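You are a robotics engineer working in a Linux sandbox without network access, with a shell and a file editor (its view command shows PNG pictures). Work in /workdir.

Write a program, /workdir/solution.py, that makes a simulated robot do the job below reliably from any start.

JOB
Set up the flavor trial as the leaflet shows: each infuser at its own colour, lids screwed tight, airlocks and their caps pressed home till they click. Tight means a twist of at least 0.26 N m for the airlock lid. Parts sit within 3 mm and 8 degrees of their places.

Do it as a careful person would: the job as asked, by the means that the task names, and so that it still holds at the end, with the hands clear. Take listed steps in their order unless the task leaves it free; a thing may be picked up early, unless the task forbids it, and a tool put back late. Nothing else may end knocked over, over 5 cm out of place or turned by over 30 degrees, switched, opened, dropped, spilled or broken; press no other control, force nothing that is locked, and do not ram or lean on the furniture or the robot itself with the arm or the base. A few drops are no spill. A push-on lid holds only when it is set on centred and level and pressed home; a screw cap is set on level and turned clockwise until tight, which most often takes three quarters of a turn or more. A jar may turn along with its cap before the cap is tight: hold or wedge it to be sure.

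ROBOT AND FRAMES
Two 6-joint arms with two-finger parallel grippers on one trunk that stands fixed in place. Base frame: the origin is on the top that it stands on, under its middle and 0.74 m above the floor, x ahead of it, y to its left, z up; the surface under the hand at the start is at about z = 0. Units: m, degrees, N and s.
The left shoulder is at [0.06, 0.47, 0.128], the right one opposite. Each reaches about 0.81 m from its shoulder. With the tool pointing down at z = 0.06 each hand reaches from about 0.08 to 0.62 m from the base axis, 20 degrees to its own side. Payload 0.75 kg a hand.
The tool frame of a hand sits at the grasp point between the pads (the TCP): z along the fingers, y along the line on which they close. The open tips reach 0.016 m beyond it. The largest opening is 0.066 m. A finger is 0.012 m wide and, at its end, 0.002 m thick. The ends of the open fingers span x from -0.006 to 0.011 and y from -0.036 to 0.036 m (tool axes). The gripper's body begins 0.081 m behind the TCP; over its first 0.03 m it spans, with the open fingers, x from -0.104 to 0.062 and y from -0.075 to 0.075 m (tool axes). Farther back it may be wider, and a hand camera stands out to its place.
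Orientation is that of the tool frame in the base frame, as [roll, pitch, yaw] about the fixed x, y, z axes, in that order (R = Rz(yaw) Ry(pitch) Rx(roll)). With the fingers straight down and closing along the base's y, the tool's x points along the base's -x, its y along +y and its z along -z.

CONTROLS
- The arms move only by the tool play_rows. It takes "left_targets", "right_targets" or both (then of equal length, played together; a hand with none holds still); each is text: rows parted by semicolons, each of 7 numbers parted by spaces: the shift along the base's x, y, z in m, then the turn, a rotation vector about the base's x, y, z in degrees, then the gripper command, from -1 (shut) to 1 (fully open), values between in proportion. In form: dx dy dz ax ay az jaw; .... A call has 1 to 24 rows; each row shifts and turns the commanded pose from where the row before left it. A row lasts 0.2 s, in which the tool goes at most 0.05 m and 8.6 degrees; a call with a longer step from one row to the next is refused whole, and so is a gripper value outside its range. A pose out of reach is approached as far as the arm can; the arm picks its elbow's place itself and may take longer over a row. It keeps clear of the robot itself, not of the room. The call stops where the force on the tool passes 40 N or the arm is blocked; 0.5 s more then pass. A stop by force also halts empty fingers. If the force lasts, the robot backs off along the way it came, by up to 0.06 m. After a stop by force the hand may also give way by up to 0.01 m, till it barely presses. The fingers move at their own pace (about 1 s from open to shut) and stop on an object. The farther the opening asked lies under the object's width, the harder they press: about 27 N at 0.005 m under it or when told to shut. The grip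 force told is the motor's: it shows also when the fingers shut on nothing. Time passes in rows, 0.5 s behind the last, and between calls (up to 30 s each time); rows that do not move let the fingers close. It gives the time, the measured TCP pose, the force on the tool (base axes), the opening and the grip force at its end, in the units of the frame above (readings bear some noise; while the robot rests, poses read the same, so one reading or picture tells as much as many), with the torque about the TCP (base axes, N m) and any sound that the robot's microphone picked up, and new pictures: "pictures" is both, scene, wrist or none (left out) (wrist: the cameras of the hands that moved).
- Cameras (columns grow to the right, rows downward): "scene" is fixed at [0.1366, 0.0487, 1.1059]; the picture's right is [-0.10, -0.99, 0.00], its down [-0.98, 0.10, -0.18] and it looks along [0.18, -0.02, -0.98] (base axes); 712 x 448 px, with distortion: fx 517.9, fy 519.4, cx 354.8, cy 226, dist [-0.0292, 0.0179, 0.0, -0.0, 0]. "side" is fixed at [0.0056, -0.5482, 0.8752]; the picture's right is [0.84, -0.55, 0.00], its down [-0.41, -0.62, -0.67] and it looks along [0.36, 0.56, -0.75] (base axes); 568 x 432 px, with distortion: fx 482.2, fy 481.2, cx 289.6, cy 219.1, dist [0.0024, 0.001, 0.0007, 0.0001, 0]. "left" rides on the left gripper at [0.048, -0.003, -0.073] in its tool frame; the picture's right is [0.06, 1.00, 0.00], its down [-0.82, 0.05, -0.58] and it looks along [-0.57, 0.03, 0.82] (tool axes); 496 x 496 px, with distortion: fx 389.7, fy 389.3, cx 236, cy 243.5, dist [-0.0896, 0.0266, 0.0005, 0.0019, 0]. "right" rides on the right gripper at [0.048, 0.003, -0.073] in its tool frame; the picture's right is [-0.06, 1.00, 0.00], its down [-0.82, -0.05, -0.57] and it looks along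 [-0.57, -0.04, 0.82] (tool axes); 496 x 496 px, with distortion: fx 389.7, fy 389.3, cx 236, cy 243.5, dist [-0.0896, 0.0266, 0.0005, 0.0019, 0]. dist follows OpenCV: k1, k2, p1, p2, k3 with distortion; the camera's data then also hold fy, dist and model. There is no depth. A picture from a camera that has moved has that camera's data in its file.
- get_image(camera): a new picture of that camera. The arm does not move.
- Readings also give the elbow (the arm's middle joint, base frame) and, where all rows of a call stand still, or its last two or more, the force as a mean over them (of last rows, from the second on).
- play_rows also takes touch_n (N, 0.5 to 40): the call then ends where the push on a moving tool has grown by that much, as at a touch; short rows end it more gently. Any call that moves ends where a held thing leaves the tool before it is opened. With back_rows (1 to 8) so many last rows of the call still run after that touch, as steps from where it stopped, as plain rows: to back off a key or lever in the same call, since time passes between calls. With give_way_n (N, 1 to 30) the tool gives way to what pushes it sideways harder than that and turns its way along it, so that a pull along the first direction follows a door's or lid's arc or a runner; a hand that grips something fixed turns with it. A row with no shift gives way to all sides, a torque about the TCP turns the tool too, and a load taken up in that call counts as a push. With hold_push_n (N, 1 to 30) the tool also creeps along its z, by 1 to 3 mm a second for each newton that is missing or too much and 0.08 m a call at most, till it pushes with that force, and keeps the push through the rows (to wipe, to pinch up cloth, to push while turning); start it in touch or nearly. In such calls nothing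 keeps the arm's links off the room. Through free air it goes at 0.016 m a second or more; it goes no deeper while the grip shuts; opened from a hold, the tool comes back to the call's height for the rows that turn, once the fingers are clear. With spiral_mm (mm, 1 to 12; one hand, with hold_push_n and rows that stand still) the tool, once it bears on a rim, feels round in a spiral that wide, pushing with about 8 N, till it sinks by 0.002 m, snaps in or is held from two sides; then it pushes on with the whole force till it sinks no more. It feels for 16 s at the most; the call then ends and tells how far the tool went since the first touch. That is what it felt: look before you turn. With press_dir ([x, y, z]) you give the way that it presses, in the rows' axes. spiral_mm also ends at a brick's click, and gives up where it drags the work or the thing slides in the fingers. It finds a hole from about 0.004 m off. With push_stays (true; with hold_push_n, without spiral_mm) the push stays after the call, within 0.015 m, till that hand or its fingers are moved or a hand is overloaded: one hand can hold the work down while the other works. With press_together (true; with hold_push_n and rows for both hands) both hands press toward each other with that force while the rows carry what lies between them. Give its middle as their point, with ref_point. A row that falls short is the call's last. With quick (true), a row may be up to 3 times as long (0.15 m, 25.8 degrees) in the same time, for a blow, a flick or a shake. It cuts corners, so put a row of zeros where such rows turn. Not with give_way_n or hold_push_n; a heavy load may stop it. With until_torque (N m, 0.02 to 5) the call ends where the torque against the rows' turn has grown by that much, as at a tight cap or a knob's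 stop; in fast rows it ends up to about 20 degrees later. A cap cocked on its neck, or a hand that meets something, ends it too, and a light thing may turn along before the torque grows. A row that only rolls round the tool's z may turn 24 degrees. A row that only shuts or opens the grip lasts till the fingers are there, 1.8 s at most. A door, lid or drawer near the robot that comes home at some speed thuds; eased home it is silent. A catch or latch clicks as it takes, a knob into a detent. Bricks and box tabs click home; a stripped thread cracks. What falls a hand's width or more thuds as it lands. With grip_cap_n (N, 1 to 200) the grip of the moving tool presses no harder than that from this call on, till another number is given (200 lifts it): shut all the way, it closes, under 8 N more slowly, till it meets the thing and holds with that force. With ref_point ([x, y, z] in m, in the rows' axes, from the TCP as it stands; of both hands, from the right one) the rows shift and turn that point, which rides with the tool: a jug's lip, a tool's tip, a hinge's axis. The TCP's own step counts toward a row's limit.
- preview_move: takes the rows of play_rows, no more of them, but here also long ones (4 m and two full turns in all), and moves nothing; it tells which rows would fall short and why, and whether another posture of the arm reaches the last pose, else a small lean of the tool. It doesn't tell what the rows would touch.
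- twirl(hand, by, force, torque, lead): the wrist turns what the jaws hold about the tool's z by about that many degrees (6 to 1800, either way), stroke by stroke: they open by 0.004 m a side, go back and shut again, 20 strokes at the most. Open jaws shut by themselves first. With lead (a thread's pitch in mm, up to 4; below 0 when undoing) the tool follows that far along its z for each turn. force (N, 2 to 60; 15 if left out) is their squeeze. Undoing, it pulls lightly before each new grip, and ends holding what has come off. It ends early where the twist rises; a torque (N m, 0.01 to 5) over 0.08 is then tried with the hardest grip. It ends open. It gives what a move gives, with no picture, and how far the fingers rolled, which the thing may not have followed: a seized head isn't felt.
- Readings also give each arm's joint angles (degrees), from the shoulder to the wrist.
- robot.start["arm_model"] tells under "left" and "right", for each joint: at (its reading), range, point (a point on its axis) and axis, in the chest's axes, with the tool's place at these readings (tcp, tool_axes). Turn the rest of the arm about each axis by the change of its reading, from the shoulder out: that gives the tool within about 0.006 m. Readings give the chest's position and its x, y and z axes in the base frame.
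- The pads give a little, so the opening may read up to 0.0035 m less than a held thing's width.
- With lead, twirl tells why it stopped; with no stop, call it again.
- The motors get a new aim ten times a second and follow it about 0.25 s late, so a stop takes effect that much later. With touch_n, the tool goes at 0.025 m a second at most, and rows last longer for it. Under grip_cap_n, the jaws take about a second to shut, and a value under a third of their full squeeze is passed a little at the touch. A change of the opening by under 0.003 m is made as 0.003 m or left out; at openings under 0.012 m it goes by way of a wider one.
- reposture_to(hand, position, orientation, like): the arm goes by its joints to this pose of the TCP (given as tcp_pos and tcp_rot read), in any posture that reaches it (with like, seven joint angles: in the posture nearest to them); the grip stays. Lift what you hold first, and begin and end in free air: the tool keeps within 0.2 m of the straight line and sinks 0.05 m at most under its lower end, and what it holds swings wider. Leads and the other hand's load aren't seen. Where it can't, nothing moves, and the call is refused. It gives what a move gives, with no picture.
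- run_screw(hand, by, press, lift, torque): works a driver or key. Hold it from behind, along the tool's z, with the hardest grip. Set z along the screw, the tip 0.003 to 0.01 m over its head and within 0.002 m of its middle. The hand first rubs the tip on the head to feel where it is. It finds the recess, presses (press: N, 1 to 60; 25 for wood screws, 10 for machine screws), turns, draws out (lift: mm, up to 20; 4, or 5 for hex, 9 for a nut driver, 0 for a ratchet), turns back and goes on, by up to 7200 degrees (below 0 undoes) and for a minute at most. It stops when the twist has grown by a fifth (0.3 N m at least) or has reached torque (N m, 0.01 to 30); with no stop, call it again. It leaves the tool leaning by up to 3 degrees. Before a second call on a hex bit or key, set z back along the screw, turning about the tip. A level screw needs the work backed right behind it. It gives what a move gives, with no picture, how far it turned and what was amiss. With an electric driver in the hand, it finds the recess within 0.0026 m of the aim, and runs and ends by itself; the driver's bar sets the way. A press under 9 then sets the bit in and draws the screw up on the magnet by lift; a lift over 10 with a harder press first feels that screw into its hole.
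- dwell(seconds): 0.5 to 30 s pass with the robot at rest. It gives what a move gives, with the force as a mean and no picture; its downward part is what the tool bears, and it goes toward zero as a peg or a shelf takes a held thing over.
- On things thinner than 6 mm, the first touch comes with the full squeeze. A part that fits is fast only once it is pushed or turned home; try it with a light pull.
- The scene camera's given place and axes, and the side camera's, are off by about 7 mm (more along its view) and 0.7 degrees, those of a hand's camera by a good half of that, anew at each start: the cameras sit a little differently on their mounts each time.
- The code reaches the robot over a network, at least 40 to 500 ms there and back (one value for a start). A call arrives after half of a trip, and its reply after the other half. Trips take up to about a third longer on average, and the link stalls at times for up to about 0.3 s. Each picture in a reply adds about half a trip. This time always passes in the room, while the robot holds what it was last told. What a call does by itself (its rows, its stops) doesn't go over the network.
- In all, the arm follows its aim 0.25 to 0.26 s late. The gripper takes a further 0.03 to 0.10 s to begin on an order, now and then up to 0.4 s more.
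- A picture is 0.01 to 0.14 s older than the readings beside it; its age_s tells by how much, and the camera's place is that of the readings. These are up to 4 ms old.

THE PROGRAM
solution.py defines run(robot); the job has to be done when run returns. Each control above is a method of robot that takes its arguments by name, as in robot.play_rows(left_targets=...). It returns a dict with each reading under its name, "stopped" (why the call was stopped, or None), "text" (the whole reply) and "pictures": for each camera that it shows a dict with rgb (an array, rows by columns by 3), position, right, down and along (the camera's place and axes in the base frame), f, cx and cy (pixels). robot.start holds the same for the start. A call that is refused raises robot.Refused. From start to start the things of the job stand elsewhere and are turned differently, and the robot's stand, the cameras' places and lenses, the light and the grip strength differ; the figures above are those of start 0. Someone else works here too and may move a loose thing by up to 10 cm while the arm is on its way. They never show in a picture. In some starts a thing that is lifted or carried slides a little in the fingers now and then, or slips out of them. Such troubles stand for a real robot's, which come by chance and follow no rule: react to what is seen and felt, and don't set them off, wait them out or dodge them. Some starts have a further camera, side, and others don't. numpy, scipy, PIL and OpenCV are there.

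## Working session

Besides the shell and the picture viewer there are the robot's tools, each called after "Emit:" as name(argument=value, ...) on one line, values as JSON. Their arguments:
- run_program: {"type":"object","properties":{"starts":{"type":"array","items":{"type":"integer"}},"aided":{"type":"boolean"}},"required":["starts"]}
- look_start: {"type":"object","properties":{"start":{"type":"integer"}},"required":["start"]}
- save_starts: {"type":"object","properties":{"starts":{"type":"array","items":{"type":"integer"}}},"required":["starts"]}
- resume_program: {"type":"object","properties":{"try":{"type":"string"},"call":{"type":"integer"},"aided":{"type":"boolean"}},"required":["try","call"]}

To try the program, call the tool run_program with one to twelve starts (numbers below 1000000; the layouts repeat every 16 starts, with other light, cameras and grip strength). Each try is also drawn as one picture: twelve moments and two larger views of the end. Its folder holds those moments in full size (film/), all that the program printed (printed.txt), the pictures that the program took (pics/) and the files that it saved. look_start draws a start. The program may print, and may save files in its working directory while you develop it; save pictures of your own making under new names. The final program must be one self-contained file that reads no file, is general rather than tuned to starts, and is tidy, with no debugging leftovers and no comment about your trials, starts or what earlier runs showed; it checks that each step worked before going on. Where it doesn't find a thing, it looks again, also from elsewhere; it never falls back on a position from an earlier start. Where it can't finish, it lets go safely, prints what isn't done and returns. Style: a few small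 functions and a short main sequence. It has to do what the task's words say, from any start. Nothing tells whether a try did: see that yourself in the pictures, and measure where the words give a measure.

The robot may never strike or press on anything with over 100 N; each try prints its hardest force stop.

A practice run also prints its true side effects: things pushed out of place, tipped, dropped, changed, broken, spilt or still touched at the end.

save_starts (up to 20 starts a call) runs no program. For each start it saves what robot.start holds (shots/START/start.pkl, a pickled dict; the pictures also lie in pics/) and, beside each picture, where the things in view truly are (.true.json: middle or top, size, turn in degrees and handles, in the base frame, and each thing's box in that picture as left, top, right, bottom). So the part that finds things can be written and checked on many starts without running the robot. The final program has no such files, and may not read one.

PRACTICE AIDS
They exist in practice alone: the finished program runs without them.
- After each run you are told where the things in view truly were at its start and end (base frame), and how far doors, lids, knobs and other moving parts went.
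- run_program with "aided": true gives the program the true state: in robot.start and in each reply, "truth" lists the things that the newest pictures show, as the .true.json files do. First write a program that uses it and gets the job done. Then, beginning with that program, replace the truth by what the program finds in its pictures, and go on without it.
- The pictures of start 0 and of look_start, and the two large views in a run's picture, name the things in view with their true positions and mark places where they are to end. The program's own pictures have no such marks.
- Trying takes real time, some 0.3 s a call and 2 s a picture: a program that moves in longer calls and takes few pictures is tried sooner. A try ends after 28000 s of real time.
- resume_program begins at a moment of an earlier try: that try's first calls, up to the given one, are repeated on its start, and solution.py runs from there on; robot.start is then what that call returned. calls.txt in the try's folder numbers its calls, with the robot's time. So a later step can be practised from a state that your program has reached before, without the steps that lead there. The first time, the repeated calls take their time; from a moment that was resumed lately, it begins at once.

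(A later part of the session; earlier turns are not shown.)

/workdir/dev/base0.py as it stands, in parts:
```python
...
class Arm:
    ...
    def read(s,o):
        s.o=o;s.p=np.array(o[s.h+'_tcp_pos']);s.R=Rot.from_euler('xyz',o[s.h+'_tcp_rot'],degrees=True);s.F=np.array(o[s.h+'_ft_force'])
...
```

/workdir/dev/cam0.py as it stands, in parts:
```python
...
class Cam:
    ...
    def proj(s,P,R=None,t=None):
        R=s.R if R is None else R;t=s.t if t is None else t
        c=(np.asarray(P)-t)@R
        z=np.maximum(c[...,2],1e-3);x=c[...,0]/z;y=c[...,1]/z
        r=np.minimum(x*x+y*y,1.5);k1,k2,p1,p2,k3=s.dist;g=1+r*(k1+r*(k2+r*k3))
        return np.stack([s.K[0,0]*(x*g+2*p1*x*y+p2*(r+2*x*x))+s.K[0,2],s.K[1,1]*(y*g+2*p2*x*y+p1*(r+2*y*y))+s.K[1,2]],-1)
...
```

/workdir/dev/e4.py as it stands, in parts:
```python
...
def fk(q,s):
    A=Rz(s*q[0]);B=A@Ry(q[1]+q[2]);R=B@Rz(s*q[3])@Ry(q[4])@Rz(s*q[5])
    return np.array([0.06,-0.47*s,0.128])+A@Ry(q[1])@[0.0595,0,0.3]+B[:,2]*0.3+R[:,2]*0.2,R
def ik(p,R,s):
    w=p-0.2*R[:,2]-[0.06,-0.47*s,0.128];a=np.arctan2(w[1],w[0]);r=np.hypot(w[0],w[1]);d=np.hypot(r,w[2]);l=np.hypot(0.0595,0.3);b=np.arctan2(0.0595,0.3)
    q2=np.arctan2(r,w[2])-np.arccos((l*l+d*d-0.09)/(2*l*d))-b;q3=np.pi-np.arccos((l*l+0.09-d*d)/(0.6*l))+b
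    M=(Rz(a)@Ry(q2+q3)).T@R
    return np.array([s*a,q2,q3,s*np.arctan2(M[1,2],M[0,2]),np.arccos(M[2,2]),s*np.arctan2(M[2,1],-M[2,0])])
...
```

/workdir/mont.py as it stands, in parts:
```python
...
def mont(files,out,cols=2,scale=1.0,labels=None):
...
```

Emit:
run_program(starts=[12], aided=true)

```text
start 12: the program ran to its end; ended at 21 s after 18 calls; force stops 0; side effects: none; picture: runs/008_start12/film.png
truly, at the start (base frame, m): jar holder middle [0.291, -0.011, 0.017], turned -90.0 degrees; trial jar middle [0.111, 0.317, 0.048], turned 90.0 degrees; ginger infuser middle [0.371, 0.258, 0.024], turned -18.0 degrees; airlock bell middle [0.192, -0.193, 0.019], turned -38.0 degrees; trial jar middle [0.098, 0.193, 0.048], turned -2.0 degrees; berry infuser middle [0.234, 0.373, 0.024], turned -11.0 degrees; airlock bell middle [0.09, -0.271, 0.019], turned -167.0 degrees; trial jar middle [0.185, 0.224, 0.048], turned -102.0 degrees; mint infuser middle [0.386, 0.388, 0.024], turned -152.0 degrees; airlock bell middle [0.201, -0.367, 0.019], turned -73.0 degrees; stick thermometer middle [0.389, -0.045, 0.067], turned -91.0 degrees; airlock lid middle [0.055, -0.134, 0.011], turned 95.0 degrees; airlock body middle [0.476, 0.134, 0.018], turned -13.0 degrees; airlock cap middle [0.105, 0.006, 0.006], turned 6.0 degrees; airlock lid middle [0.31, -0.263, 0.011], turned -109.0 degrees; airlock body middle [0.475, 0.248, 0.018], turned -124.0 degrees
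truly, at the end (base frame, m): jar holder middle [0.291, -0.011, 0.017], turned -90.0 degrees; trial jar middle [0.111, 0.317, 0.048], turned 90.0 degrees; ginger infuser middle [0.371, 0.258, 0.024], turned -18.0 degrees; airlock bell middle [0.192, -0.193, 0.019], turned -38.0 degrees; trial jar middle [0.098, 0.193, 0.048], turned -2.0 degrees; berry infuser middle [0.234, 0.373, 0.024], turned -11.0 degrees; airlock bell middle [0.09, -0.271, 0.019], turned -167.0 degrees; trial jar middle [0.185, 0.224, 0.048], turned -102.0 degrees; mint infuser middle [0.386, 0.388, 0.024], turned -152.0 degrees; airlock bell middle [0.201, -0.367, 0.019], turned -73.0 degrees; stick thermometer middle [0.389, -0.045, 0.067], turned -91.0 degrees; airlock lid middle [0.055, -0.134, 0.011], turned 95.0 degrees; airlock body middle [0.476, 0.134, 0.018], turned -13.0 degrees; airlock cap middle [0.105, 0.006, 0.006], turned 6.0 degrees; airlock lid middle [0.31, -0.263, 0.011], turned -109.0 degrees; airlock body middle [0.475, 0.248, 0.018], turned -124.0 degrees
```

```bash
cd /workdir; cat > t9.py <<'E'
import sys;sys.path.insert(0,'dev')
from cam0 import *;from mont import mont
import pickle
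exec(open('dev/e4.py').read())
L=pickle.load(open('runs/008_start12/log.pkl','rb'))
off={'left':np.radians([-1.16,-0.39,1.04,3.45,-0.74,-1.35]),'right':np.radians([-0.77,-0.96,0.79,2.77,-0.92,-0.26])}
def true(l,h):
    s=-1 if h=='left' else 1
    p=np.array(l[h+'_tcp_pos']);R=Rot.from_euler('xyz',l[h+'_tcp_rot'],degrees=True).as_matrix()
    return p,R,*fk(ik(p,R,s)+off[h],s)
ims=[]
for l in [l for l in L if 'sp' in l][:4]:
    c=Cam(l['pictures']['left']);p,R,pt,Rt=true(l,'left');c.t=pt+Rt@(R.T@(c.t-p)+[.0018,.0015,-.0026]);c.R=Rt@R.T@c.R
    _,_,p2,R2=true(l,'right')
    ax=0 if l['sp']!=90 else 1
    A,Z=np.meshgrid(np.arange(-.16,.16,.0008),np.arange(-.27,.04,.0008))
    P=p2+A[...,None]*R2[:,ax]+Z[...,None]*R2[:,2];m=c.proj(P).astype(np.float32)
    im=cv2.remap(c.rgb,m[...,0],m[...,1],cv2.INTER_CUBIC)[:,:,::-1];im=(255*(im/255.)**0.55).astype(np.uint8).copy()
    for a in np.arange(-.15,.16,.05):
        for z in np.arange(-.25,.04,.05): cv2.drawMarker(im,(int((a+.16)/.0008),int((z+.27)/.0008)),(0,255,0) if abs(a)+abs(z)>.001 else (0,0,255),0,7)
    ims.append(im)
mont(ims,'v/a.png',4,1.15)
E
python3 t9.py
```

```text
Traceback (most recent call last):
  File "/workdir/t9.py", line 13, in <module>
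    c=Cam(l['pictures']['left']);p,R,pt,Rt=true(l,'left');c.t=pt+Rt@(R.T@(c.t-p)+[.0018,.0015,-.0026]);c.R=Rt@R.T@c.R
                                           ~~~~^^^^^^^^^^
  File "/workdir/t9.py", line 9, in true
    p=np.array(l[h+'_tcp_pos']);R=Rot.from_euler('xyz',l[h+'_tcp_rot'],degrees=True).as_matrix()
               ~^^^^^^^^^^^^^^
KeyError: 'left_tcp_pos'
```

View /workdir/v/a.png

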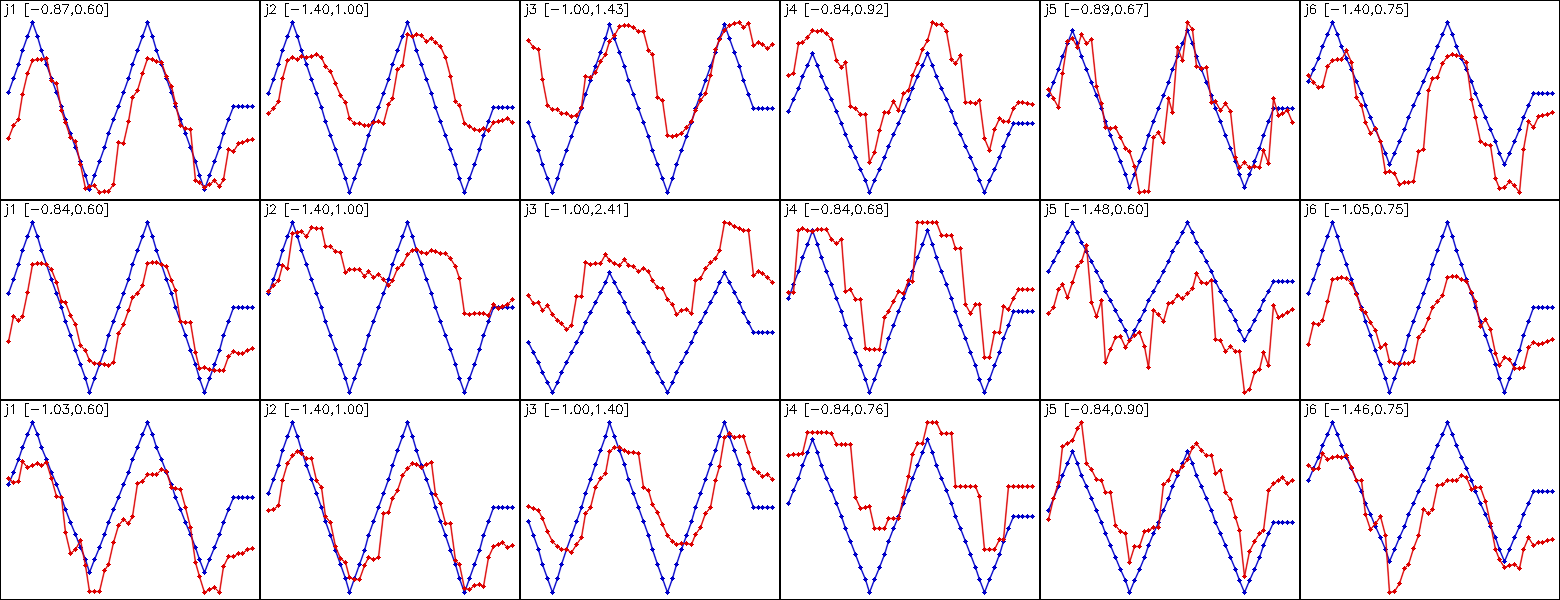

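```bash
cd /workdir; sed -i "s/^ims=\[\]/for a,b in zip(L,L[1:]):\n    if 'left_tcp_pos' not in b: print(list(b));b.update({k:v for k,v in a.items() if k not in b and k!='sp'})\nims=[]/" t9.py; python3 t9.py | head -2
```

```text
['stopped', 'text', 'taken', 'truth', 'pictures', 'hand', 'sp']
['stopped', 'text', 'taken', 'truth', 'pictures', 'hand', 'sp']
```

View /workdir/v/a.png

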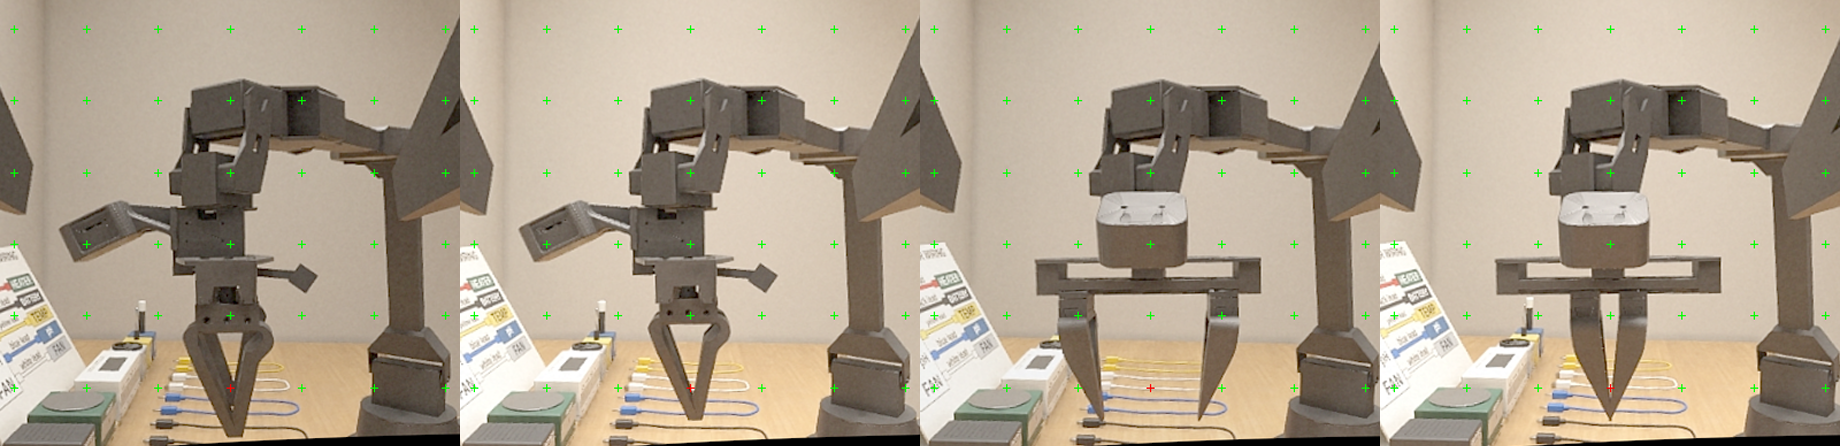

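```bash
cd /workdir
mkdir -p src; cat > src/10_arm.py <<'E'
import cv2
import numpy as np
from scipy.spatial.transform import Rotation

UP = np.array([0.0, 0.0, 1.0])
DOWN = np.diag([-1.0, 1.0, -1.0])


def rot_y(a):
    c, s = np.cos(a), np.sin(a)
    return np.array([[c, 0, s], [0, 1, 0], [-s, 0, c]])


def rot_z(a):
    c, s = np.cos(a), np.sin(a)
    return np.array([[c, -s, 0], [s, c, 0], [0, 0, 1]])


def turn(vector):
    return cv2.Rodrigues(np.asarray(vector, float))[0]


def turn_of(matrix):
    return Rotation.from_matrix(matrix).as_rotvec()


def norm(v):
    return np.linalg.norm(v, axis=-1)


def unit(v):
    return v / np.maximum(norm(v), 1e-12)[..., None]


def leaning(heading, tilt=0.0):
    return rot_z(heading) @ rot_y(-tilt) @ DOWN


ELBOW, FOREARM, HAND = np.array([0.0595, 0.0, 0.3]), 0.3, 0.2
BAND = np.radians([0.22, 0.5, 0.42, 0.12, 0.02, 0.2])


class Arm:
    def __init__(self, robot, name):
        self.robot, self.name = robot, name
        self.sign = -1 if name == "left" else 1
        self.shoulder = np.add(robot.start["arm_model"][name]["point"][1], robot.start["chest position"])
        self.slack = np.zeros(6)
        self.jaw = 1.0
        self.read(robot.start)

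    def forward(self, q):
        s = self.sign
        base = rot_z(s * q[0])
        fore = base @ rot_y(q[1] + q[2])
        tool = fore @ rot_z(s * q[3]) @ rot_y(q[4]) @ rot_z(s * q[5])
        return self.shoulder + base @ rot_y(q[1]) @ ELBOW + FOREARM * fore[:, 2] + HAND * tool[:, 2], tool

    def inverse(self, pos, tool):
        s, upper = self.sign, norm(ELBOW)
        wrist = pos - HAND * tool[:, 2] - self.shoulder
        heading, span, kink = np.arctan2(wrist[1], wrist[0]), min(norm(wrist), 0.6057), np.arctan2(ELBOW[0], ELBOW[2])
        lift = np.arctan2(norm(wrist[:2]), wrist[2]) - kink - np.arccos((upper**2 + span**2 - FOREARM**2) / (2 * upper * span))
        bend = np.pi + kink - np.arccos((upper**2 + FOREARM**2 - span**2) / (2 * upper * FOREARM))
        m = (rot_z(heading) @ rot_y(lift + bend)).T @ tool
        return np.array([s * heading, lift, bend, s * np.arctan2(m[1, 2], m[0, 2]), np.arccos(np.clip(m[2, 2], -1, 1)),
                         s * np.arctan2(m[2, 1], -m[2, 0])])

    def read(self, reply):
        self.reply = reply
        self.pos = np.array(reply[self.name + "_tcp_pos"])
        self.tool = Rotation.from_euler("xyz", reply[self.name + "_tcp_rot"], degrees=True).as_matrix()
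        self.q = self.inverse(self.pos, self.tool)
        self.force = np.array(reply[self.name + "_ft_force"])
        self.width = reply[self.name + "_grip_width"]

    def play(self, path, band=BAND, **options):
        q, slack, rows = self.q, self.slack, []
        pos, tool = self.forward(q + slack)
        for goal in path:
            slack = slack + (np.sign(goal - q) * band - slack) * np.minimum(abs(goal - q) / np.radians(0.12), 1)
            q = goal
            new_pos, new_tool = self.forward(q + slack)
            step = np.r_[new_pos - pos, np.degrees(turn_of(new_tool @ tool.T))]
            n = int(max(norm(step[:3]) / 0.049, norm(step[3:]) / 8.5)) + 1
            rows += [" ".join(f"{v:.5f}" for v in [*step / n, self.jaw])] * n
            pos, tool = new_pos, new_tool
        for k in range(0, len(rows), 24):
            self.read(self.robot.play_rows(**{self.name + "_targets": ";".join(rows[k:k + 24])}, **options))
            if self.reply["stopped"]:
                break
        self.slack = np.clip(slack + q - self.q, -BAND, BAND)
        return self.reply

    def line(self, pos, tool, step=0.04):
        spin = turn_of(tool @ self.tool.T)
        n = int(max(norm(pos - self.pos) / step, norm(spin) / 0.13)) + 1
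        return [self.inverse(self.pos + (pos - self.pos) * k / n, turn(spin * k / n) @ self.tool) for k in range(1, n + 1)]

    def swing(self, q):
        n = int(max(abs(q - self.q)[:3].max() / 0.07, abs(q - self.q)[3:].max() / 0.12)) + 1
        return [self.q + (q - self.q) * k / n for k in range(1, n + 1)]
E
cat > dev/rec.py <<'E'


import pickle as _pk
class Recorder:
    """dev only: keeps every reply"""
    def __init__(s, robot):
        s._r = robot; s.start = robot.start; s.Refused = robot.Refused; s.log = [dict(robot.start, call='start')]; s.n = 0
    def __getattr__(s, name):
        f = getattr(s._r, name)
        def g(**kw):
            o = f(**kw); s.n += 1; s.log.append(dict(o, call=name, kw=kw)); return o
        return g
    def save(s):
        _pk.dump(s.log, open('log.pkl', 'wb'))
E
cat > dev/e6.py <<'E'


def run(robot):
    import os
    np.set_printoptions(suppress=True, precision=1, linewidth=200)
    robot = Recorder(robot); r = np.radians
    arms = [Arm(robot, 'left'), Arm(robot, 'right')]
    def park(a):
        h = -a.sign * r(45)
        a.play(a.swing(a.inverse(np.r_[a.shoulder[:2] + 0.26 * np.array([np.cos(h), np.sin(h)]), 0.33], leaning(h))))
    for a in arms:
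        a.play(a.line(np.r_[a.pos[:2] * 0.7 + a.shoulder[:2] * 0.3, 0.3], a.tool)); park(a)
    robot.get_image(camera='scene')
    if 'side' in robot.start['pictures']: robot.get_image(camera='side')
    c = np.array(robot.start['truth'][0]['centre'])
    for a in arms:
        s = a.sign
        for d, z, hd, tilt in (((-.08, .30), .22, 50, 0), ((-.03, .17), .20, 85, 0), ((-.12, .10), .20, 0, 0), ((-.08, .05), .16, 50, 15), ((-.02, .08), .2, 120, -5), ((-.13, .0), .17, 10, 10), ((.1, .25), .2, 30, 0), ((-.2, .25), .2, 70, 0)):
            pos = np.array([c[0] + d[0], c[1] - s * d[1], z]); tool = leaning(s * r(hd), r(tilt))
            a.play(a.swing(a.inverse(pos, tool))); a.play([a.inverse(pos, tool)])
            robot.get_image(camera=a.name)
        for pos in (c + [0, -s * 0.07, 0.15], c + [-0.05, -s * 0.2, 0.15]):
            tool = leaning(s * r(50), r(10)); a.play(a.swing(a.inverse(pos, tool))); E = []
            for k in range(7):
                E.append(a.pos - pos); a.play([a.inverse(pos, tool)])
            for k in range(6):
                pos = pos - UP * 0.002; a.play([a.inverse(pos, tool)]); E.append(a.pos - pos)
            E = np.array(E) * 1000; print('lat', norm(E[:, :2]), 'z', E[:, 2])
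        a.play(a.line(np.r_[a.pos[:2], 0.3], a.tool)); park(a)
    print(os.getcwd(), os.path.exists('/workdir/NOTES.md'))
    robot.save()
E
cat src/10_arm.py dev/rec.py dev/e6.py > solution.py
```

```text
(no output)
```

Emit:
run_program(starts=[16,17,18,19,20,21,23,24], aided=true)

```text
start 16: the program ran to its end; ended at 157 s after 115 calls; force stops 0; side effects: none; picture: runs/009_start16/film.png
truly, at the start (base frame, m): jar holder middle [0.33, 0.04, 0.017], turned -90.0 degrees; trial jar middle [0.13, 0.026, 0.048], turned -160.0 degrees; ginger infuser middle [0.456, 0.291, 0.024], turned 6.0 degrees; airlock bell middle [0.479, -0.149, 0.019], turned 88.0 degrees; trial jar middle [0.384, 0.421, 0.048], turned -169.0 degrees; berry infuser middle [0.279, 0.444, 0.024], turned 23.0 degrees; airlock bell middle [0.524, -0.013, 0.019], turned 76.0 degrees; trial jar middle [0.489, 0.406, 0.048], turned -41.0 degrees; mint infuser middle [0.343, 0.323, 0.024], turned -74.0 degrees; airlock bell middle [0.092, -0.085, 0.019], turned 157.0 degrees; stick thermometer middle [0.455, -0.05, 0.067], turned -90.0 degrees; airlock lid middle [0.232, -0.248, 0.011], turned 132.0 degrees; airlock body middle [0.407, 0.162, 0.018], turned -157.0 degrees; airlock cap middle [0.235, 0.197, 0.006], turned 169.0 degrees; airlock lid middle [0.337, -0.193, 0.011], turned -29.0 degrees; airlock body middle [0.484, 0.2, 0.018], turned 142.0 degrees
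truly, at the end (base frame, m): jar holder middle [0.33, 0.04, 0.017], turned -90.0 degrees; trial jar middle [0.13, 0.026, 0.048], turned -160.0 degrees; ginger infuser middle [0.456, 0.291, 0.024], turned 6.0 degrees; airlock bell middle [0.479, -0.149, 0.019], turned 88.0 degrees; trial jar middle [0.384, 0.421, 0.048], turned -169.0 degrees; berry infuser middle [0.279, 0.444, 0.024], turned 23.0 degrees; airlock bell middle [0.524, -0.013, 0.019], turned 76.0 degrees; trial jar middle [0.489, 0.406, 0.048], turned -41.0 degrees; mint infuser middle [0.343, 0.323, 0.024], turned -74.0 degrees; airlock bell middle [0.092, -0.085, 0.019], turned 157.0 degrees; stick thermometer middle [0.455, -0.05, 0.067], turned -90.0 degrees; airlock lid middle [0.232, -0.248, 0.011], turned 132.0 degrees; airlock body middle [0.407, 0.162, 0.018], turned -157.0 degrees; airlock cap middle [0.235, 0.197, 0.006], turned 169.0 degrees; airlock lid middle [0.337, -0.193, 0.011], turned -29.0 degrees; airlock body middle [0.484, 0.2, 0.018], turned 142.0 degrees
lat [4.  1.7 1.8 0.8 0.5 1.5 0.5 1.  1.8 1.  1.9 1.1 0.3] z [-7.9 -0.1 -0.4 -1.  -1.1 -0.6 -0.3  2.6  0.4 -0.7 -1.6 -1.7 -0.2]
lat [1.6 0.9 1.  0.1 0.4 0.6 1.4 0.6 0.9 1.2 0.9 0.5 0.6] z [ 2.  -0.2 -0.7 -0.7  0.2  0.5  0.9 -0.3 -0.6  0.3 -1.4  0.2 -1.5]
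lat [3.2 2.1 2.4 1.4 0.1 1.2 1.5 0.8 1.2 2.3 0.3 0.6 0.6] z [-9.2  0.1  0.2 -2.6 -0.9 -1.1  0.6  2.4 -1.6  0.1  1.  -2.5 -1.6]
lat [0.2 0.4 2.1 1.  0.7 1.9 1.4 0.6 0.4 0.5 0.6 0.6 0.4] z [ 6.1  0.5 -1.3 -1.5  1.8  1.1  0.3 -0.2 -0.3 -0.6 -1.1 -0.8 -0.2]
/workdir/runs/009_start16 True

start 17: the program ran to its end; ended at 151 s after 115 calls; force stops 0; side effects: none; picture: runs/009_start17/film.png
truly, at the start (base frame, m): jar holder middle [0.315, -0.015, 0.017], turned -86.0 degrees; trial jar middle [0.149, 0.249, 0.048], turned -17.0 degrees; ginger infuser middle [0.465, 0.281, 0.024], turned -133.0 degrees; airlock bell middle [0.337, -0.379, 0.019], turned -133.0 degrees; trial jar middle [0.286, 0.253, 0.048], turned 98.0 degrees; berry infuser middle [0.188, 0.358, 0.024], turned -174.0 degrees; airlock bell middle [0.279, -0.304, 0.019], turned -22.0 degrees; trial jar middle [0.384, 0.24, 0.048], turned -78.0 degrees; mint infuser middle [0.287, 0.351, 0.024], turned -90.0 degrees; airlock bell middle [0.45, -0.264, 0.019], turned -107.0 degrees; stick thermometer middle [0.405, -0.1, 0.067], turned -90.0 degrees; airlock lid middle [0.178, -0.232, 0.011], turned 15.0 degrees; airlock body middle [0.476, 0.148, 0.018], turned -61.0 degrees; airlock cap middle [0.112, 0.1, 0.006], turned 139.0 degrees; airlock lid middle [0.305, -0.238, 0.011], turned -90.0 degrees; airlock body middle [0.488, -0.069, 0.018], turned -17.0 degrees
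truly, at the end (base frame, m): jar holder middle [0.315, -0.015, 0.017], turned -86.0 degrees; trial jar middle [0.149, 0.249, 0.048], turned -17.0 degrees; ginger infuser middle [0.465, 0.281, 0.024], turned -133.0 degrees; airlock bell middle [0.337, -0.379, 0.019], turned -133.0 degrees; trial jar middle [0.286, 0.253, 0.048], turned 98.0 degrees; berry infuser middle [0.188, 0.358, 0.024], turned -174.0 degrees; airlock bell middle [0.279, -0.304, 0.019], turned -22.0 degrees; trial jar middle [0.384, 0.24, 0.048], turned -78.0 degrees; mint infuser middle [0.287, 0.351, 0.024], turned -90.0 degrees; airlock bell middle [0.45, -0.264, 0.019], turned -107.0 degrees; stick thermometer middle [0.405, -0.1, 0.067], turned -90.0 degrees; airlock lid middle [0.178, -0.232, 0.011], turned 15.0 degrees; airlock body middle [0.476, 0.148, 0.018], turned -61.0 degrees; airlock cap middle [0.112, 0.1, 0.006], turned 139.0 degrees; airlock lid middle [0.305, -0.238, 0.011], turned -90.0 degrees; airlock body middle [0.488, -0.069, 0.018], turned -17.0 degrees
lat [3.6 2.4 3.  1.4 1.9 0.6 2.2 0.3 0.5 0.2 0.1 0.3 0.5] z [-8.4  0.3  0.5 -1.9 -0.3 -0.3  0.3  0.5  2.4  0.7 -0.4 -0.1 -0.6]
lat [0.8 0.9 3.  1.6 0.7 0.7 1.2 0.9 0.4 0.6 0.4 0.4 0.5] z [ 3.5 -1.  -2.1 -0.7 -0.5 -0.4  0.2  2.3 -0.3 -1.1 -1.1 -0.1  0. ]
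lat [1.2 2.  0.3 0.2 0.4 0.3 1.8 1.  0.7 0.8 1.2 0.3 0.4] z [-6.8 -5.6 -3.   0.9  0.4  0.2  0.7  0.2 -0.2  0.4 -1.4 -1.4 -0.9]
lat [1.3 1.5 1.  1.8 1.3 0.8 0.5 0.1 0.6 0.7 0.5 1.4 0.7] z [ 2.8 -0.3 -0.6  0.4  1.3 -0.1 -0.5 -0.6 -1.4 -0.6 -0.7 -0.1 -0.4]
/workdir/runs/009_start17 True

start 18: the program ran to its end; ended at 188 s after 116 calls; force stops 0; side effects: none; picture: runs/009_start18/film.png
truly, at the start (base frame, m): jar holder middle [0.33, -0.01, 0.017], turned -90.0 degrees; trial jar middle [0.139, 0.095, 0.048], turned 88.0 degrees; ginger infuser middle [0.517, 0.303, 0.024], turned 111.0 degrees; airlock bell middle [0.404, -0.053, 0.019], turned 117.0 degrees; trial jar middle [0.172, 0.298, 0.048], turned 62.0 degrees; berry infuser middle [0.369, 0.28, 0.024], turned -164.0 degrees; airlock bell middle [0.544, -0.291, 0.019], turned -175.0 degrees; trial jar middle [0.458, 0.216, 0.048], turned 141.0 degrees; mint infuser middle [0.38, 0.382, 0.024], turned 104.0 degrees; airlock bell middle [0.271, -0.35, 0.019], turned -154.0 degrees; stick thermometer middle [0.455, -0.1, 0.067], turned -90.0 degrees; airlock lid middle [0.22, -0.245, 0.011], turned -75.0 degrees; airlock body middle [0.487, -0.188, 0.018], turned 87.0 degrees; airlock cap middle [0.231, -0.014, 0.006], turned -95.0 degrees; airlock lid middle [0.355, -0.231, 0.011], turned -71.0 degrees; airlock body middle [0.275, 0.28, 0.018], turned 93.0 degrees
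truly, at the end (base frame, m): jar holder middle [0.33, -0.01, 0.017], turned -90.0 degrees; trial jar middle [0.139, 0.095, 0.048], turned 88.0 degrees; ginger infuser middle [0.517, 0.303, 0.024], turned 111.0 degrees; airlock bell middle [0.404, -0.053, 0.019], turned 117.0 degrees; trial jar middle [0.172, 0.298, 0.048], turned 62.0 degrees; berry infuser middle [0.369, 0.28, 0.024], turned -164.0 degrees; airlock bell middle [0.544, -0.291, 0.019], turned -175.0 degrees; trial jar middle [0.458, 0.216, 0.048], turned 141.0 degrees; mint infuser middle [0.38, 0.382, 0.024], turned 104.0 degrees; airlock bell middle [0.271, -0.35, 0.019], turned -154.0 degrees; stick thermometer middle [0.455, -0.1, 0.067], turned -90.0 degrees; airlock lid middle [0.22, -0.245, 0.011], turned -75.0 degrees; airlock body middle [0.487, -0.188, 0.018], turned 87.0 degrees; airlock cap middle [0.231, -0.014, 0.006], turned -95.0 degrees; airlock lid middle [0.355, -0.231, 0.011], turned -71.0 degrees; airlock body middle [0.275, 0.28, 0.018], turned 93.0 degrees
lat [5.2 2.8 2.7 0.5 0.8 0.8 0.8 1.3 1.7 1.3 1.2 0.5 1.2] z [-4.8  0.1  0.2 -3.6 -2.  -0.3 -0.1 -1.9 -0.2  2.5  2.  -1.3 -1.2]
lat [4.5 2.  3.1 1.6 2.  2.1 0.7 2.3 1.5 0.9 0.2 1.  1.3] z [ 2.3 -0.2 -0.1 -0.1  0.1  0.2  0.3 -2.3 -0.6 -1.3  0.  -0.9  0.2]
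lat [2.7 1.  1.6 1.4 1.3 0.9 0.5 0.8 0.2 0.9 1.4 1.5 1.3] z [-7.2 -2.5 -1.5  1.   0.7  1.   1.   2.2 -0.7 -1.9 -1.9 -2.  -1.6]
lat [1.1 1.5 0.8 1.  2.  1.3 1.8 1.6 0.8 1.4 0.8 1.2 1.4] z [ 4.7  0.4 -0.3 -1.9 -1.5  1.7  2.1 -0.9 -0.3 -0.6 -1.4 -2.2 -0.5]
/workdir/runs/009_start18 True

start 19: the program ran to its end; ended at 158 s after 118 calls; force stops 0; side effects: none; picture: runs/009_start19/film.png
truly, at the start (base frame, m): jar holder middle [0.277, 0.012, 0.017], turned 89.0 degrees; trial jar middle [0.188, 0.253, 0.048], turned -95.0 degrees; ginger infuser middle [0.391, 0.359, 0.024], turned -97.0 degrees; airlock bell middle [0.202, -0.12, 0.019], turned -112.0 degrees; trial jar middle [0.567, 0.199, 0.048], turned 136.0 degrees; berry infuser middle [0.202, 0.359, 0.024], turned 80.0 degrees; airlock bell middle [0.384, -0.335, 0.019], turned -156.0 degrees; trial jar middle [0.387, 0.192, 0.048], turned 56.0 degrees; mint infuser middle [0.293, 0.265, 0.024], turned -116.0 degrees; airlock bell middle [0.503, -0.072, 0.019], turned -129.0 degrees; stick thermometer middle [0.388, -0.083, 0.067], turned -101.0 degrees; airlock lid middle [0.178, -0.302, 0.011], turned 70.0 degrees; airlock body middle [0.477, 0.243, 0.018], turned -176.0 degrees; airlock cap middle [0.124, 0.043, 0.006], turned -60.0 degrees; airlock lid middle [0.285, -0.235, 0.011], turned -41.0 degrees; airlock body middle [0.137, 0.146, 0.018], turned 102.0 degrees
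truly, at the end (base frame, m): jar holder middle [0.277, 0.012, 0.017], turned 89.0 degrees; trial jar middle [0.188, 0.253, 0.048], turned -95.0 degrees; ginger infuser middle [0.391, 0.359, 0.024], turned -97.0 degrees; airlock bell middle [0.202, -0.12, 0.019], turned -112.0 degrees; trial jar middle [0.567, 0.199, 0.048], turned 136.0 degrees; berry infuser middle [0.202, 0.359, 0.024], turned 80.0 degrees; airlock bell middle [0.384, -0.335, 0.019], turned -156.0 degrees; trial jar middle [0.387, 0.192, 0.048], turned 56.0 degrees; mint infuser middle [0.293, 0.265, 0.024], turned -116.0 degrees; airlock bell middle [0.503, -0.072, 0.019], turned -129.0 degrees; stick thermometer middle [0.388, -0.083, 0.067], turned -101.0 degrees; airlock lid middle [0.178, -0.302, 0.011], turned 70.0 degrees; airlock body middle [0.477, 0.243, 0.018], turned -176.0 degrees; airlock cap middle [0.124, 0.043, 0.006], turned -60.0 degrees; airlock lid middle [0.285, -0.235, 0.011], turned -41.0 degrees; airlock body middle [0.137, 0.146, 0.018], turned 102.0 degrees
lat [5.1 3.  3.2 2.4 1.8 1.9 1.2 0.9 0.5 1.4 1.3 1.4 0.4] z [-4.8 -0.5 -2.  -2.3 -1.1  0.   1.3  2.4 -0.6 -1.9 -0.9 -0.3 -0.3]
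lat [2.  3.4 0.8 0.2 0.5 1.4 0.9 1.2 1.5 0.4 1.  0.4 1.9] z [ 2.7  0.5 -1.2 -0.9  0.4  1.  -1.1 -0.2 -1.4 -1.8 -1.3 -0.9 -2.4]
lat [1.1 1.7 0.7 1.6 1.5 1.3 0.4 1.1 1.6 0.1 1.4 0.9 1.1] z [-5.7 -4.4 -3.2  2.   1.5  1.7  0.3  0.3 -0.8  0.9 -2.2 -3.2 -1. ]
lat [1.3 1.4 2.1 0.9 0.1 0.4 0.4 0.7 0.6 0.8 2.1 1.1 0.4] z [ 1.2 -0.1 -0.2 -0.1 -0.1 -0.1  0.1 -0.4 -0.7 -0.1 -0.5 -1.7 -1.1]
/workdir/runs/009_start19 True

start 20: the program ran to its end; ended at 159 s after 115 calls; force stops 0; side effects: none; picture: runs/009_start20/film.png
truly, at the start (base frame, m): jar holder middle [0.361, 0.053, 0.017], turned -85.0 degrees; trial jar middle [0.124, -0.035, 0.048], turned 73.0 degrees; ginger infuser middle [0.538, 0.287, 0.024], turned 89.0 degrees; airlock bell middle [0.209, -0.098, 0.019], turned -151.0 degrees; trial jar middle [0.299, 0.294, 0.048], turned 162.0 degrees; berry infuser middle [0.196, 0.317, 0.024], turned -60.0 degrees; airlock bell middle [0.125, -0.253, 0.019], turned -154.0 degrees; trial jar middle [0.127, 0.122, 0.048], turned 58.0 degrees; mint infuser middle [0.414, 0.287, 0.024], turned 7.0 degrees; airlock bell middle [0.172, -0.164, 0.019], turned 46.0 degrees; stick thermometer middle [0.455, -0.05, 0.067], turned -90.0 degrees; airlock lid middle [0.267, -0.17, 0.011], turned -94.0 degrees; airlock body middle [0.267, 0.414, 0.018], turned -79.0 degrees; airlock cap middle [0.219, 0.128, 0.006], turned 114.0 degrees; airlock lid middle [0.356, -0.209, 0.011], turned -103.0 degrees; airlock body middle [0.534, -0.072, 0.018], turned 155.0 degrees
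truly, at the end (base frame, m): jar holder middle [0.361, 0.053, 0.017], turned -85.0 degrees; trial jar middle [0.124, -0.035, 0.048], turned 73.0 degrees; ginger infuser middle [0.538, 0.287, 0.024], turned 89.0 degrees; airlock bell middle [0.209, -0.098, 0.019], turned -151.0 degrees; trial jar middle [0.299, 0.294, 0.048], turned 162.0 degrees; berry infuser middle [0.196, 0.317, 0.024], turned -60.0 degrees; airlock bell middle [0.125, -0.253, 0.019], turned -154.0 degrees; trial jar middle [0.127, 0.122, 0.048], turned 58.0 degrees; mint infuser middle [0.414, 0.287, 0.024], turned 7.0 degrees; airlock bell middle [0.172, -0.164, 0.019], turned 46.0 degrees; stick thermometer middle [0.455, -0.05, 0.067], turned -90.0 degrees; airlock lid middle [0.267, -0.17, 0.011], turned -94.0 degrees; airlock body middle [0.267, 0.414, 0.018], turned -79.0 degrees; airlock cap middle [0.219, 0.128, 0.006], turned 114.0 degrees; airlock lid middle [0.356, -0.209, 0.011], turned -103.0 degrees; airlock body middle [0.534, -0.072, 0.018], turned 155.0 degrees
lat [4.5 2.1 1.4 0.9 1.4 0.6 1.2 0.6 0.3 0.4 0.7 1.4 1.9] z [-9.  -2.  -1.9 -0.1  0.6 -1.2 -1.1  1.3  2.9  0.2 -1.3 -2.  -3.2]
lat [0.6 0.6 1.3 0.2 0.2 0.4 1.3 0.6 0.8 0.3 0.9 0.8 2.8] z [ 1.7  0.8 -0.2 -1.3 -0.7  0.6  1.6 -1.1  0.  -0.1 -1.2 -0.2 -1.9]
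lat [1.3 1.9 1.6 0.4 0.4 1.6 2.1 0.9 1.8 1.3 0.6 1.7 1.6] z [-9.5 -4.4 -5.7 -0.2  0.1  2.9  2.3 -2.1 -0.4  0.3 -2.4 -2.1 -1.4]
lat [2.  0.6 0.9 1.6 0.7 0.4 0.8 1.2 0.9 0.4 0.4 0.7 0.9] z [ 1.1 -0.4 -0.1 -0.2  0.2  0.3  0.3  0.4  0.  -1.2 -1.7 -0.8  0.6]
/workdir/runs/009_start20 True

start 21: the program ran to its end; ended at 151 s after 116 calls; force stops 0; side effects: none; picture: runs/009_start21/film.png
truly, at the start (base frame, m): jar holder middle [0.325, 0.024, 0.017], turned -95.0 degrees; trial jar middle [0.281, 0.271, 0.048], turned 16.0 degrees; ginger infuser middle [0.51, 0.405, 0.024], turned -179.0 degrees; airlock bell middle [0.582, -0.334, 0.019], turned 178.0 degrees; trial jar middle [0.064, 0.26, 0.048], turned -54.0 degrees; berry infuser middle [0.175, 0.33, 0.024], turned -79.0 degrees; airlock bell middle [0.289, -0.35, 0.019], turned -145.0 degrees; trial jar middle [0.172, 0.245, 0.048], turned -89.0 degrees; mint infuser middle [0.49, 0.281, 0.024], turned 171.0 degrees; airlock bell middle [0.44, -0.107, 0.019], turned -106.0 degrees; stick thermometer middle [0.42, -0.047, 0.067], turned -94.0 degrees; airlock lid middle [0.281, -0.204, 0.011], turned -94.0 degrees; airlock body middle [0.512, 0.009, 0.018], turned 40.0 degrees; airlock cap middle [0.221, 0.11, 0.006], turned 167.0 degrees; airlock lid middle [0.365, -0.192, 0.011], turned -86.0 degrees; airlock body middle [0.533, 0.186, 0.018], turned -136.0 degrees
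truly, at the end (base frame, m): jar holder middle [0.325, 0.024, 0.017], turned -95.0 degrees; trial jar middle [0.281, 0.271, 0.048], turned 16.0 degrees; ginger infuser middle [0.51, 0.405, 0.024], turned -179.0 degrees; airlock bell middle [0.582, -0.334, 0.019], turned 178.0 degrees; trial jar middle [0.064, 0.26, 0.048], turned -54.0 degrees; berry infuser middle [0.175, 0.33, 0.024], turned -79.0 degrees; airlock bell middle [0.289, -0.35, 0.019], turned -145.0 degrees; trial jar middle [0.172, 0.245, 0.048], turned -89.0 degrees; mint infuser middle [0.49, 0.281, 0.024], turned 171.0 degrees; airlock bell middle [0.44, -0.107, 0.019], turned -106.0 degrees; stick thermometer middle [0.42, -0.047, 0.067], turned -94.0 degrees; airlock lid middle [0.281, -0.204, 0.011], turned -94.0 degrees; airlock body middle [0.512, 0.009, 0.018], turned 40.0 degrees; airlock cap middle [0.221, 0.11, 0.006], turned 167.0 degrees; airlock lid middle [0.365, -0.192, 0.011], turned -86.0 degrees; airlock body middle [0.533, 0.186, 0.018], turned -136.0 degrees
lat [1.8 1.7 2.1 0.2 1.3 0.5 0.6 0.2 0.3 0.9 1.  1.3 1.2] z [-7.9 -2.9 -1.1 -0.2  1.5  1.3  1.2  0.2 -0.8 -0.4 -1.5  0.  -2.1]
lat [0.9 1.3 1.8 1.1 0.4 1.1 1.5 0.8 0.6 0.8 1.2 1.4 0.9] z [ 2.4  0.  -0.6 -0.8 -0.3 -0.1  2.  -0.1  0.1 -1.7 -0.1 -1.5 -2.7]
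lat [3.  2.6 1.7 1.9 1.4 1.7 1.6 1.3 1.4 0.4 0.5 0.6 0.9] z [-5.5 -0.9 -3.5 -3.   2.4 -0.8 -1.   1.2  1.7  0.9  0.  -3.  -1.1]
lat [0.6 2.2 2.6 0.7 0.9 1.6 0.5 1.4 0.4 0.5 0.2 0.7 0.6] z [ 2.4 -1.3 -1.2 -0.5  0.9  0.7 -1.5  1.   1.9 -0.5 -0.5 -0.5  0.1]
/workdir/runs/009_start21 True

start 23: the program ran to its end; ended at 168 s after 114 calls; force stops 0; side effects: none; picture: runs/009_start23/film.png
truly, at the start (base frame, m): jar holder middle [0.335, 0.007, 0.017], turned -90.0 degrees; trial jar middle [0.076, 0.213, 0.048], turned -156.0 degrees; ginger infuser middle [0.483, 0.378, 0.024], turned 29.0 degrees; airlock bell middle [0.465, -0.34, 0.019], turned -33.0 degrees; trial jar middle [0.227, 0.419, 0.048], turned 15.0 degrees; berry infuser middle [0.138, 0.306, 0.024], turned -101.0 degrees; airlock bell middle [0.412, -0.284, 0.019], turned -67.0 degrees; trial jar middle [0.48, 0.156, 0.048], turned -66.0 degrees; mint infuser middle [0.268, 0.33, 0.024], turned 93.0 degrees; airlock bell middle [0.154, -0.116, 0.019], turned -102.0 degrees; stick thermometer middle [0.473, -0.107, 0.067], turned -89.0 degrees; airlock lid middle [0.204, -0.222, 0.011], turned -111.0 degrees; airlock body middle [0.418, -0.029, 0.026], turned 25.0 degrees; airlock cap middle [0.238, 0.262, 0.006], turned 163.0 degrees; airlock lid middle [0.34, -0.24, 0.011], turned 48.0 degrees; airlock body middle [0.368, 0.278, 0.018], turned -144.0 degrees
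truly, at the end (base frame, m): jar holder middle [0.335, 0.007, 0.017], turned -90.0 degrees; trial jar middle [0.076, 0.213, 0.048], turned -156.0 degrees; ginger infuser middle [0.483, 0.378, 0.024], turned 29.0 degrees; airlock bell middle [0.465, -0.34, 0.019], turned -33.0 degrees; trial jar middle [0.227, 0.419, 0.048], turned 15.0 degrees; berry infuser middle [0.138, 0.306, 0.024], turned -101.0 degrees; airlock bell middle [0.412, -0.284, 0.019], turned -67.0 degrees; trial jar middle [0.48, 0.156, 0.048], turned -66.0 degrees; mint infuser middle [0.268, 0.33, 0.024], turned 93.0 degrees; airlock bell middle [0.154, -0.116, 0.019], turned -102.0 degrees; stick thermometer middle [0.473, -0.107, 0.067], turned -89.0 degrees; airlock lid middle [0.204, -0.222, 0.011], turned -111.0 degrees; airlock body middle [0.418, -0.029, 0.026], turned 25.0 degrees; airlock cap middle [0.238, 0.262, 0.006], turned 163.0 degrees; airlock lid middle [0.34, -0.24, 0.011], turned 48.0 degrees; airlock body middle [0.368, 0.278, 0.018], turned -144.0 degrees
lat [2.9 1.5 1.1 0.9 0.8 0.7 0.2 2.  2.6 0.7 0.2 0.3 1.1] z [-7.8 -3.5 -2.7  1.6  1.1  1.   1.   0.3 -2.4 -1.  -2.5 -0.5 -1.6]
lat [2.5 1.4 0.9 0.5 0.6 0.5 0.4 0.4 1.3 0.9 1.7 1.4 0.9] z [ 4.   1.9 -1.9  0.3  0.5  0.5  0.4 -1.  -0.9 -1.8 -1.5 -2.1 -0.4]
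lat [2.5 0.4 1.9 2.1 0.9 0.3 0.7 0.8 0.5 0.1 1.1 1.  0.6] z [-8.  -4.7  1.1  0.9  0.5  0.4  0.6  0.8 -0.8 -1.6 -1.5  0.3 -1.5]
lat [0.4 0.9 0.4 1.4 1.8 0.8 0.3 0.9 0.8 0.4 1.  0.3 0.6] z [ 1.8  1.1 -1.5 -0.7 -0.3 -0.4 -0.4 -0.4 -1.  -0.6 -1.5 -0.4 -1.5]
/workdir/runs/009_start23 True

start 24: the program ran to its end; ended at 199 s after 116 calls; force stops 0; side effects: none; picture: runs/009_start24/film.png
truly, at the start (base frame, m): jar holder middle [0.32, 0.016, 0.017], turned -91.0 degrees; trial jar middle [0.36, 0.405, 0.048], turned -80.0 degrees; ginger infuser middle [0.504, 0.379, 0.024], turned -116.0 degrees; airlock bell middle [0.115, -0.104, 0.019], turned 174.0 degrees; trial jar middle [0.596, 0.24, 0.048], turned -110.0 degrees; berry infuser middle [0.269, 0.269, 0.024], turned 80.0 degrees; airlock bell middle [0.465, -0.158, 0.019], turned 108.0 degrees; trial jar middle [0.113, 0.28, 0.048], turned -108.0 degrees; mint infuser middle [0.391, 0.295, 0.024], turned 65.0 degrees; airlock bell middle [0.518, 0.095, 0.019], turned 99.0 degrees; stick thermometer middle [0.45, -0.062, 0.067], turned -77.0 degrees; airlock lid middle [0.201, -0.196, 0.011], turned -3.0 degrees; airlock body middle [0.511, 0.162, 0.018], turned 24.0 degrees; airlock cap middle [0.1, 0.064, 0.006], turned 164.0 degrees; airlock lid middle [0.286, -0.258, 0.011], turned -90.0 degrees; airlock body middle [0.48, 0.221, 0.018], turned 66.0 degrees
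truly, at the end (base frame, m): jar holder middle [0.32, 0.016, 0.017], turned -91.0 degrees; trial jar middle [0.36, 0.405, 0.048], turned -80.0 degrees; ginger infuser middle [0.504, 0.379, 0.024], turned -116.0 degrees; airlock bell middle [0.115, -0.104, 0.019], turned 174.0 degrees; trial jar middle [0.596, 0.24, 0.048], turned -110.0 degrees; berry infuser middle [0.269, 0.269, 0.024], turned 80.0 degrees; airlock bell middle [0.465, -0.158, 0.019], turned 108.0 degrees; trial jar middle [0.113, 0.28, 0.048], turned -108.0 degrees; mint infuser middle [0.391, 0.295, 0.024], turned 65.0 degrees; airlock bell middle [0.518, 0.095, 0.019], turned 99.0 degrees; stick thermometer middle [0.45, -0.062, 0.067], turned -77.0 degrees; airlock lid middle [0.201, -0.196, 0.011], turned -3.0 degrees; airlock body middle [0.511, 0.162, 0.018], turned 24.0 degrees; airlock cap middle [0.1, 0.064, 0.006], turned 164.0 degrees; airlock lid middle [0.286, -0.258, 0.011], turned -90.0 degrees; airlock body middle [0.48, 0.221, 0.018], turned 66.0 degrees
lat [2.7 1.2 0.9 0.4 1.4 0.4 0.2 1.7 0.7 0.8 0.9 0.5 0.5] z [-8.2 -5.  -1.3  2.   1.6  1.1 -0.5  1.  -0.6  0.5  0.4 -0.8  0.1]
lat [0.9 0.4 0.9 1.6 0.4 1.4 1.1 1.2 0.4 0.9 0.3 0.6 0.4] z [ 2.3 -0.8 -1.  -1.5 -0.8  2.1  0.6  0.7  0.1 -0.6  0.3 -1.2 -0.9]
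lat [5.5 2.9 3.8 0.3 1.3 0.6 0.7 1.3 2.  1.3 0.9 1.2 0.6] z [-7.5  4.3  2.  -4.9 -4.  -0.3  0.1 -1.7 -0.5  1.8  1.2  0.1  1. ]
lat [0.9 0.6 2.4 0.9 1.7 0.4 0.1 1.4 0.9 0.6 0.3 0.8 0.8] z [ 2.9 -0.5 -0.8  0.7  1.  -0.4  0.6  0.6 -0.6 -1.2  0.  -0.9 -0.9]
/workdir/runs/009_start24 True
```

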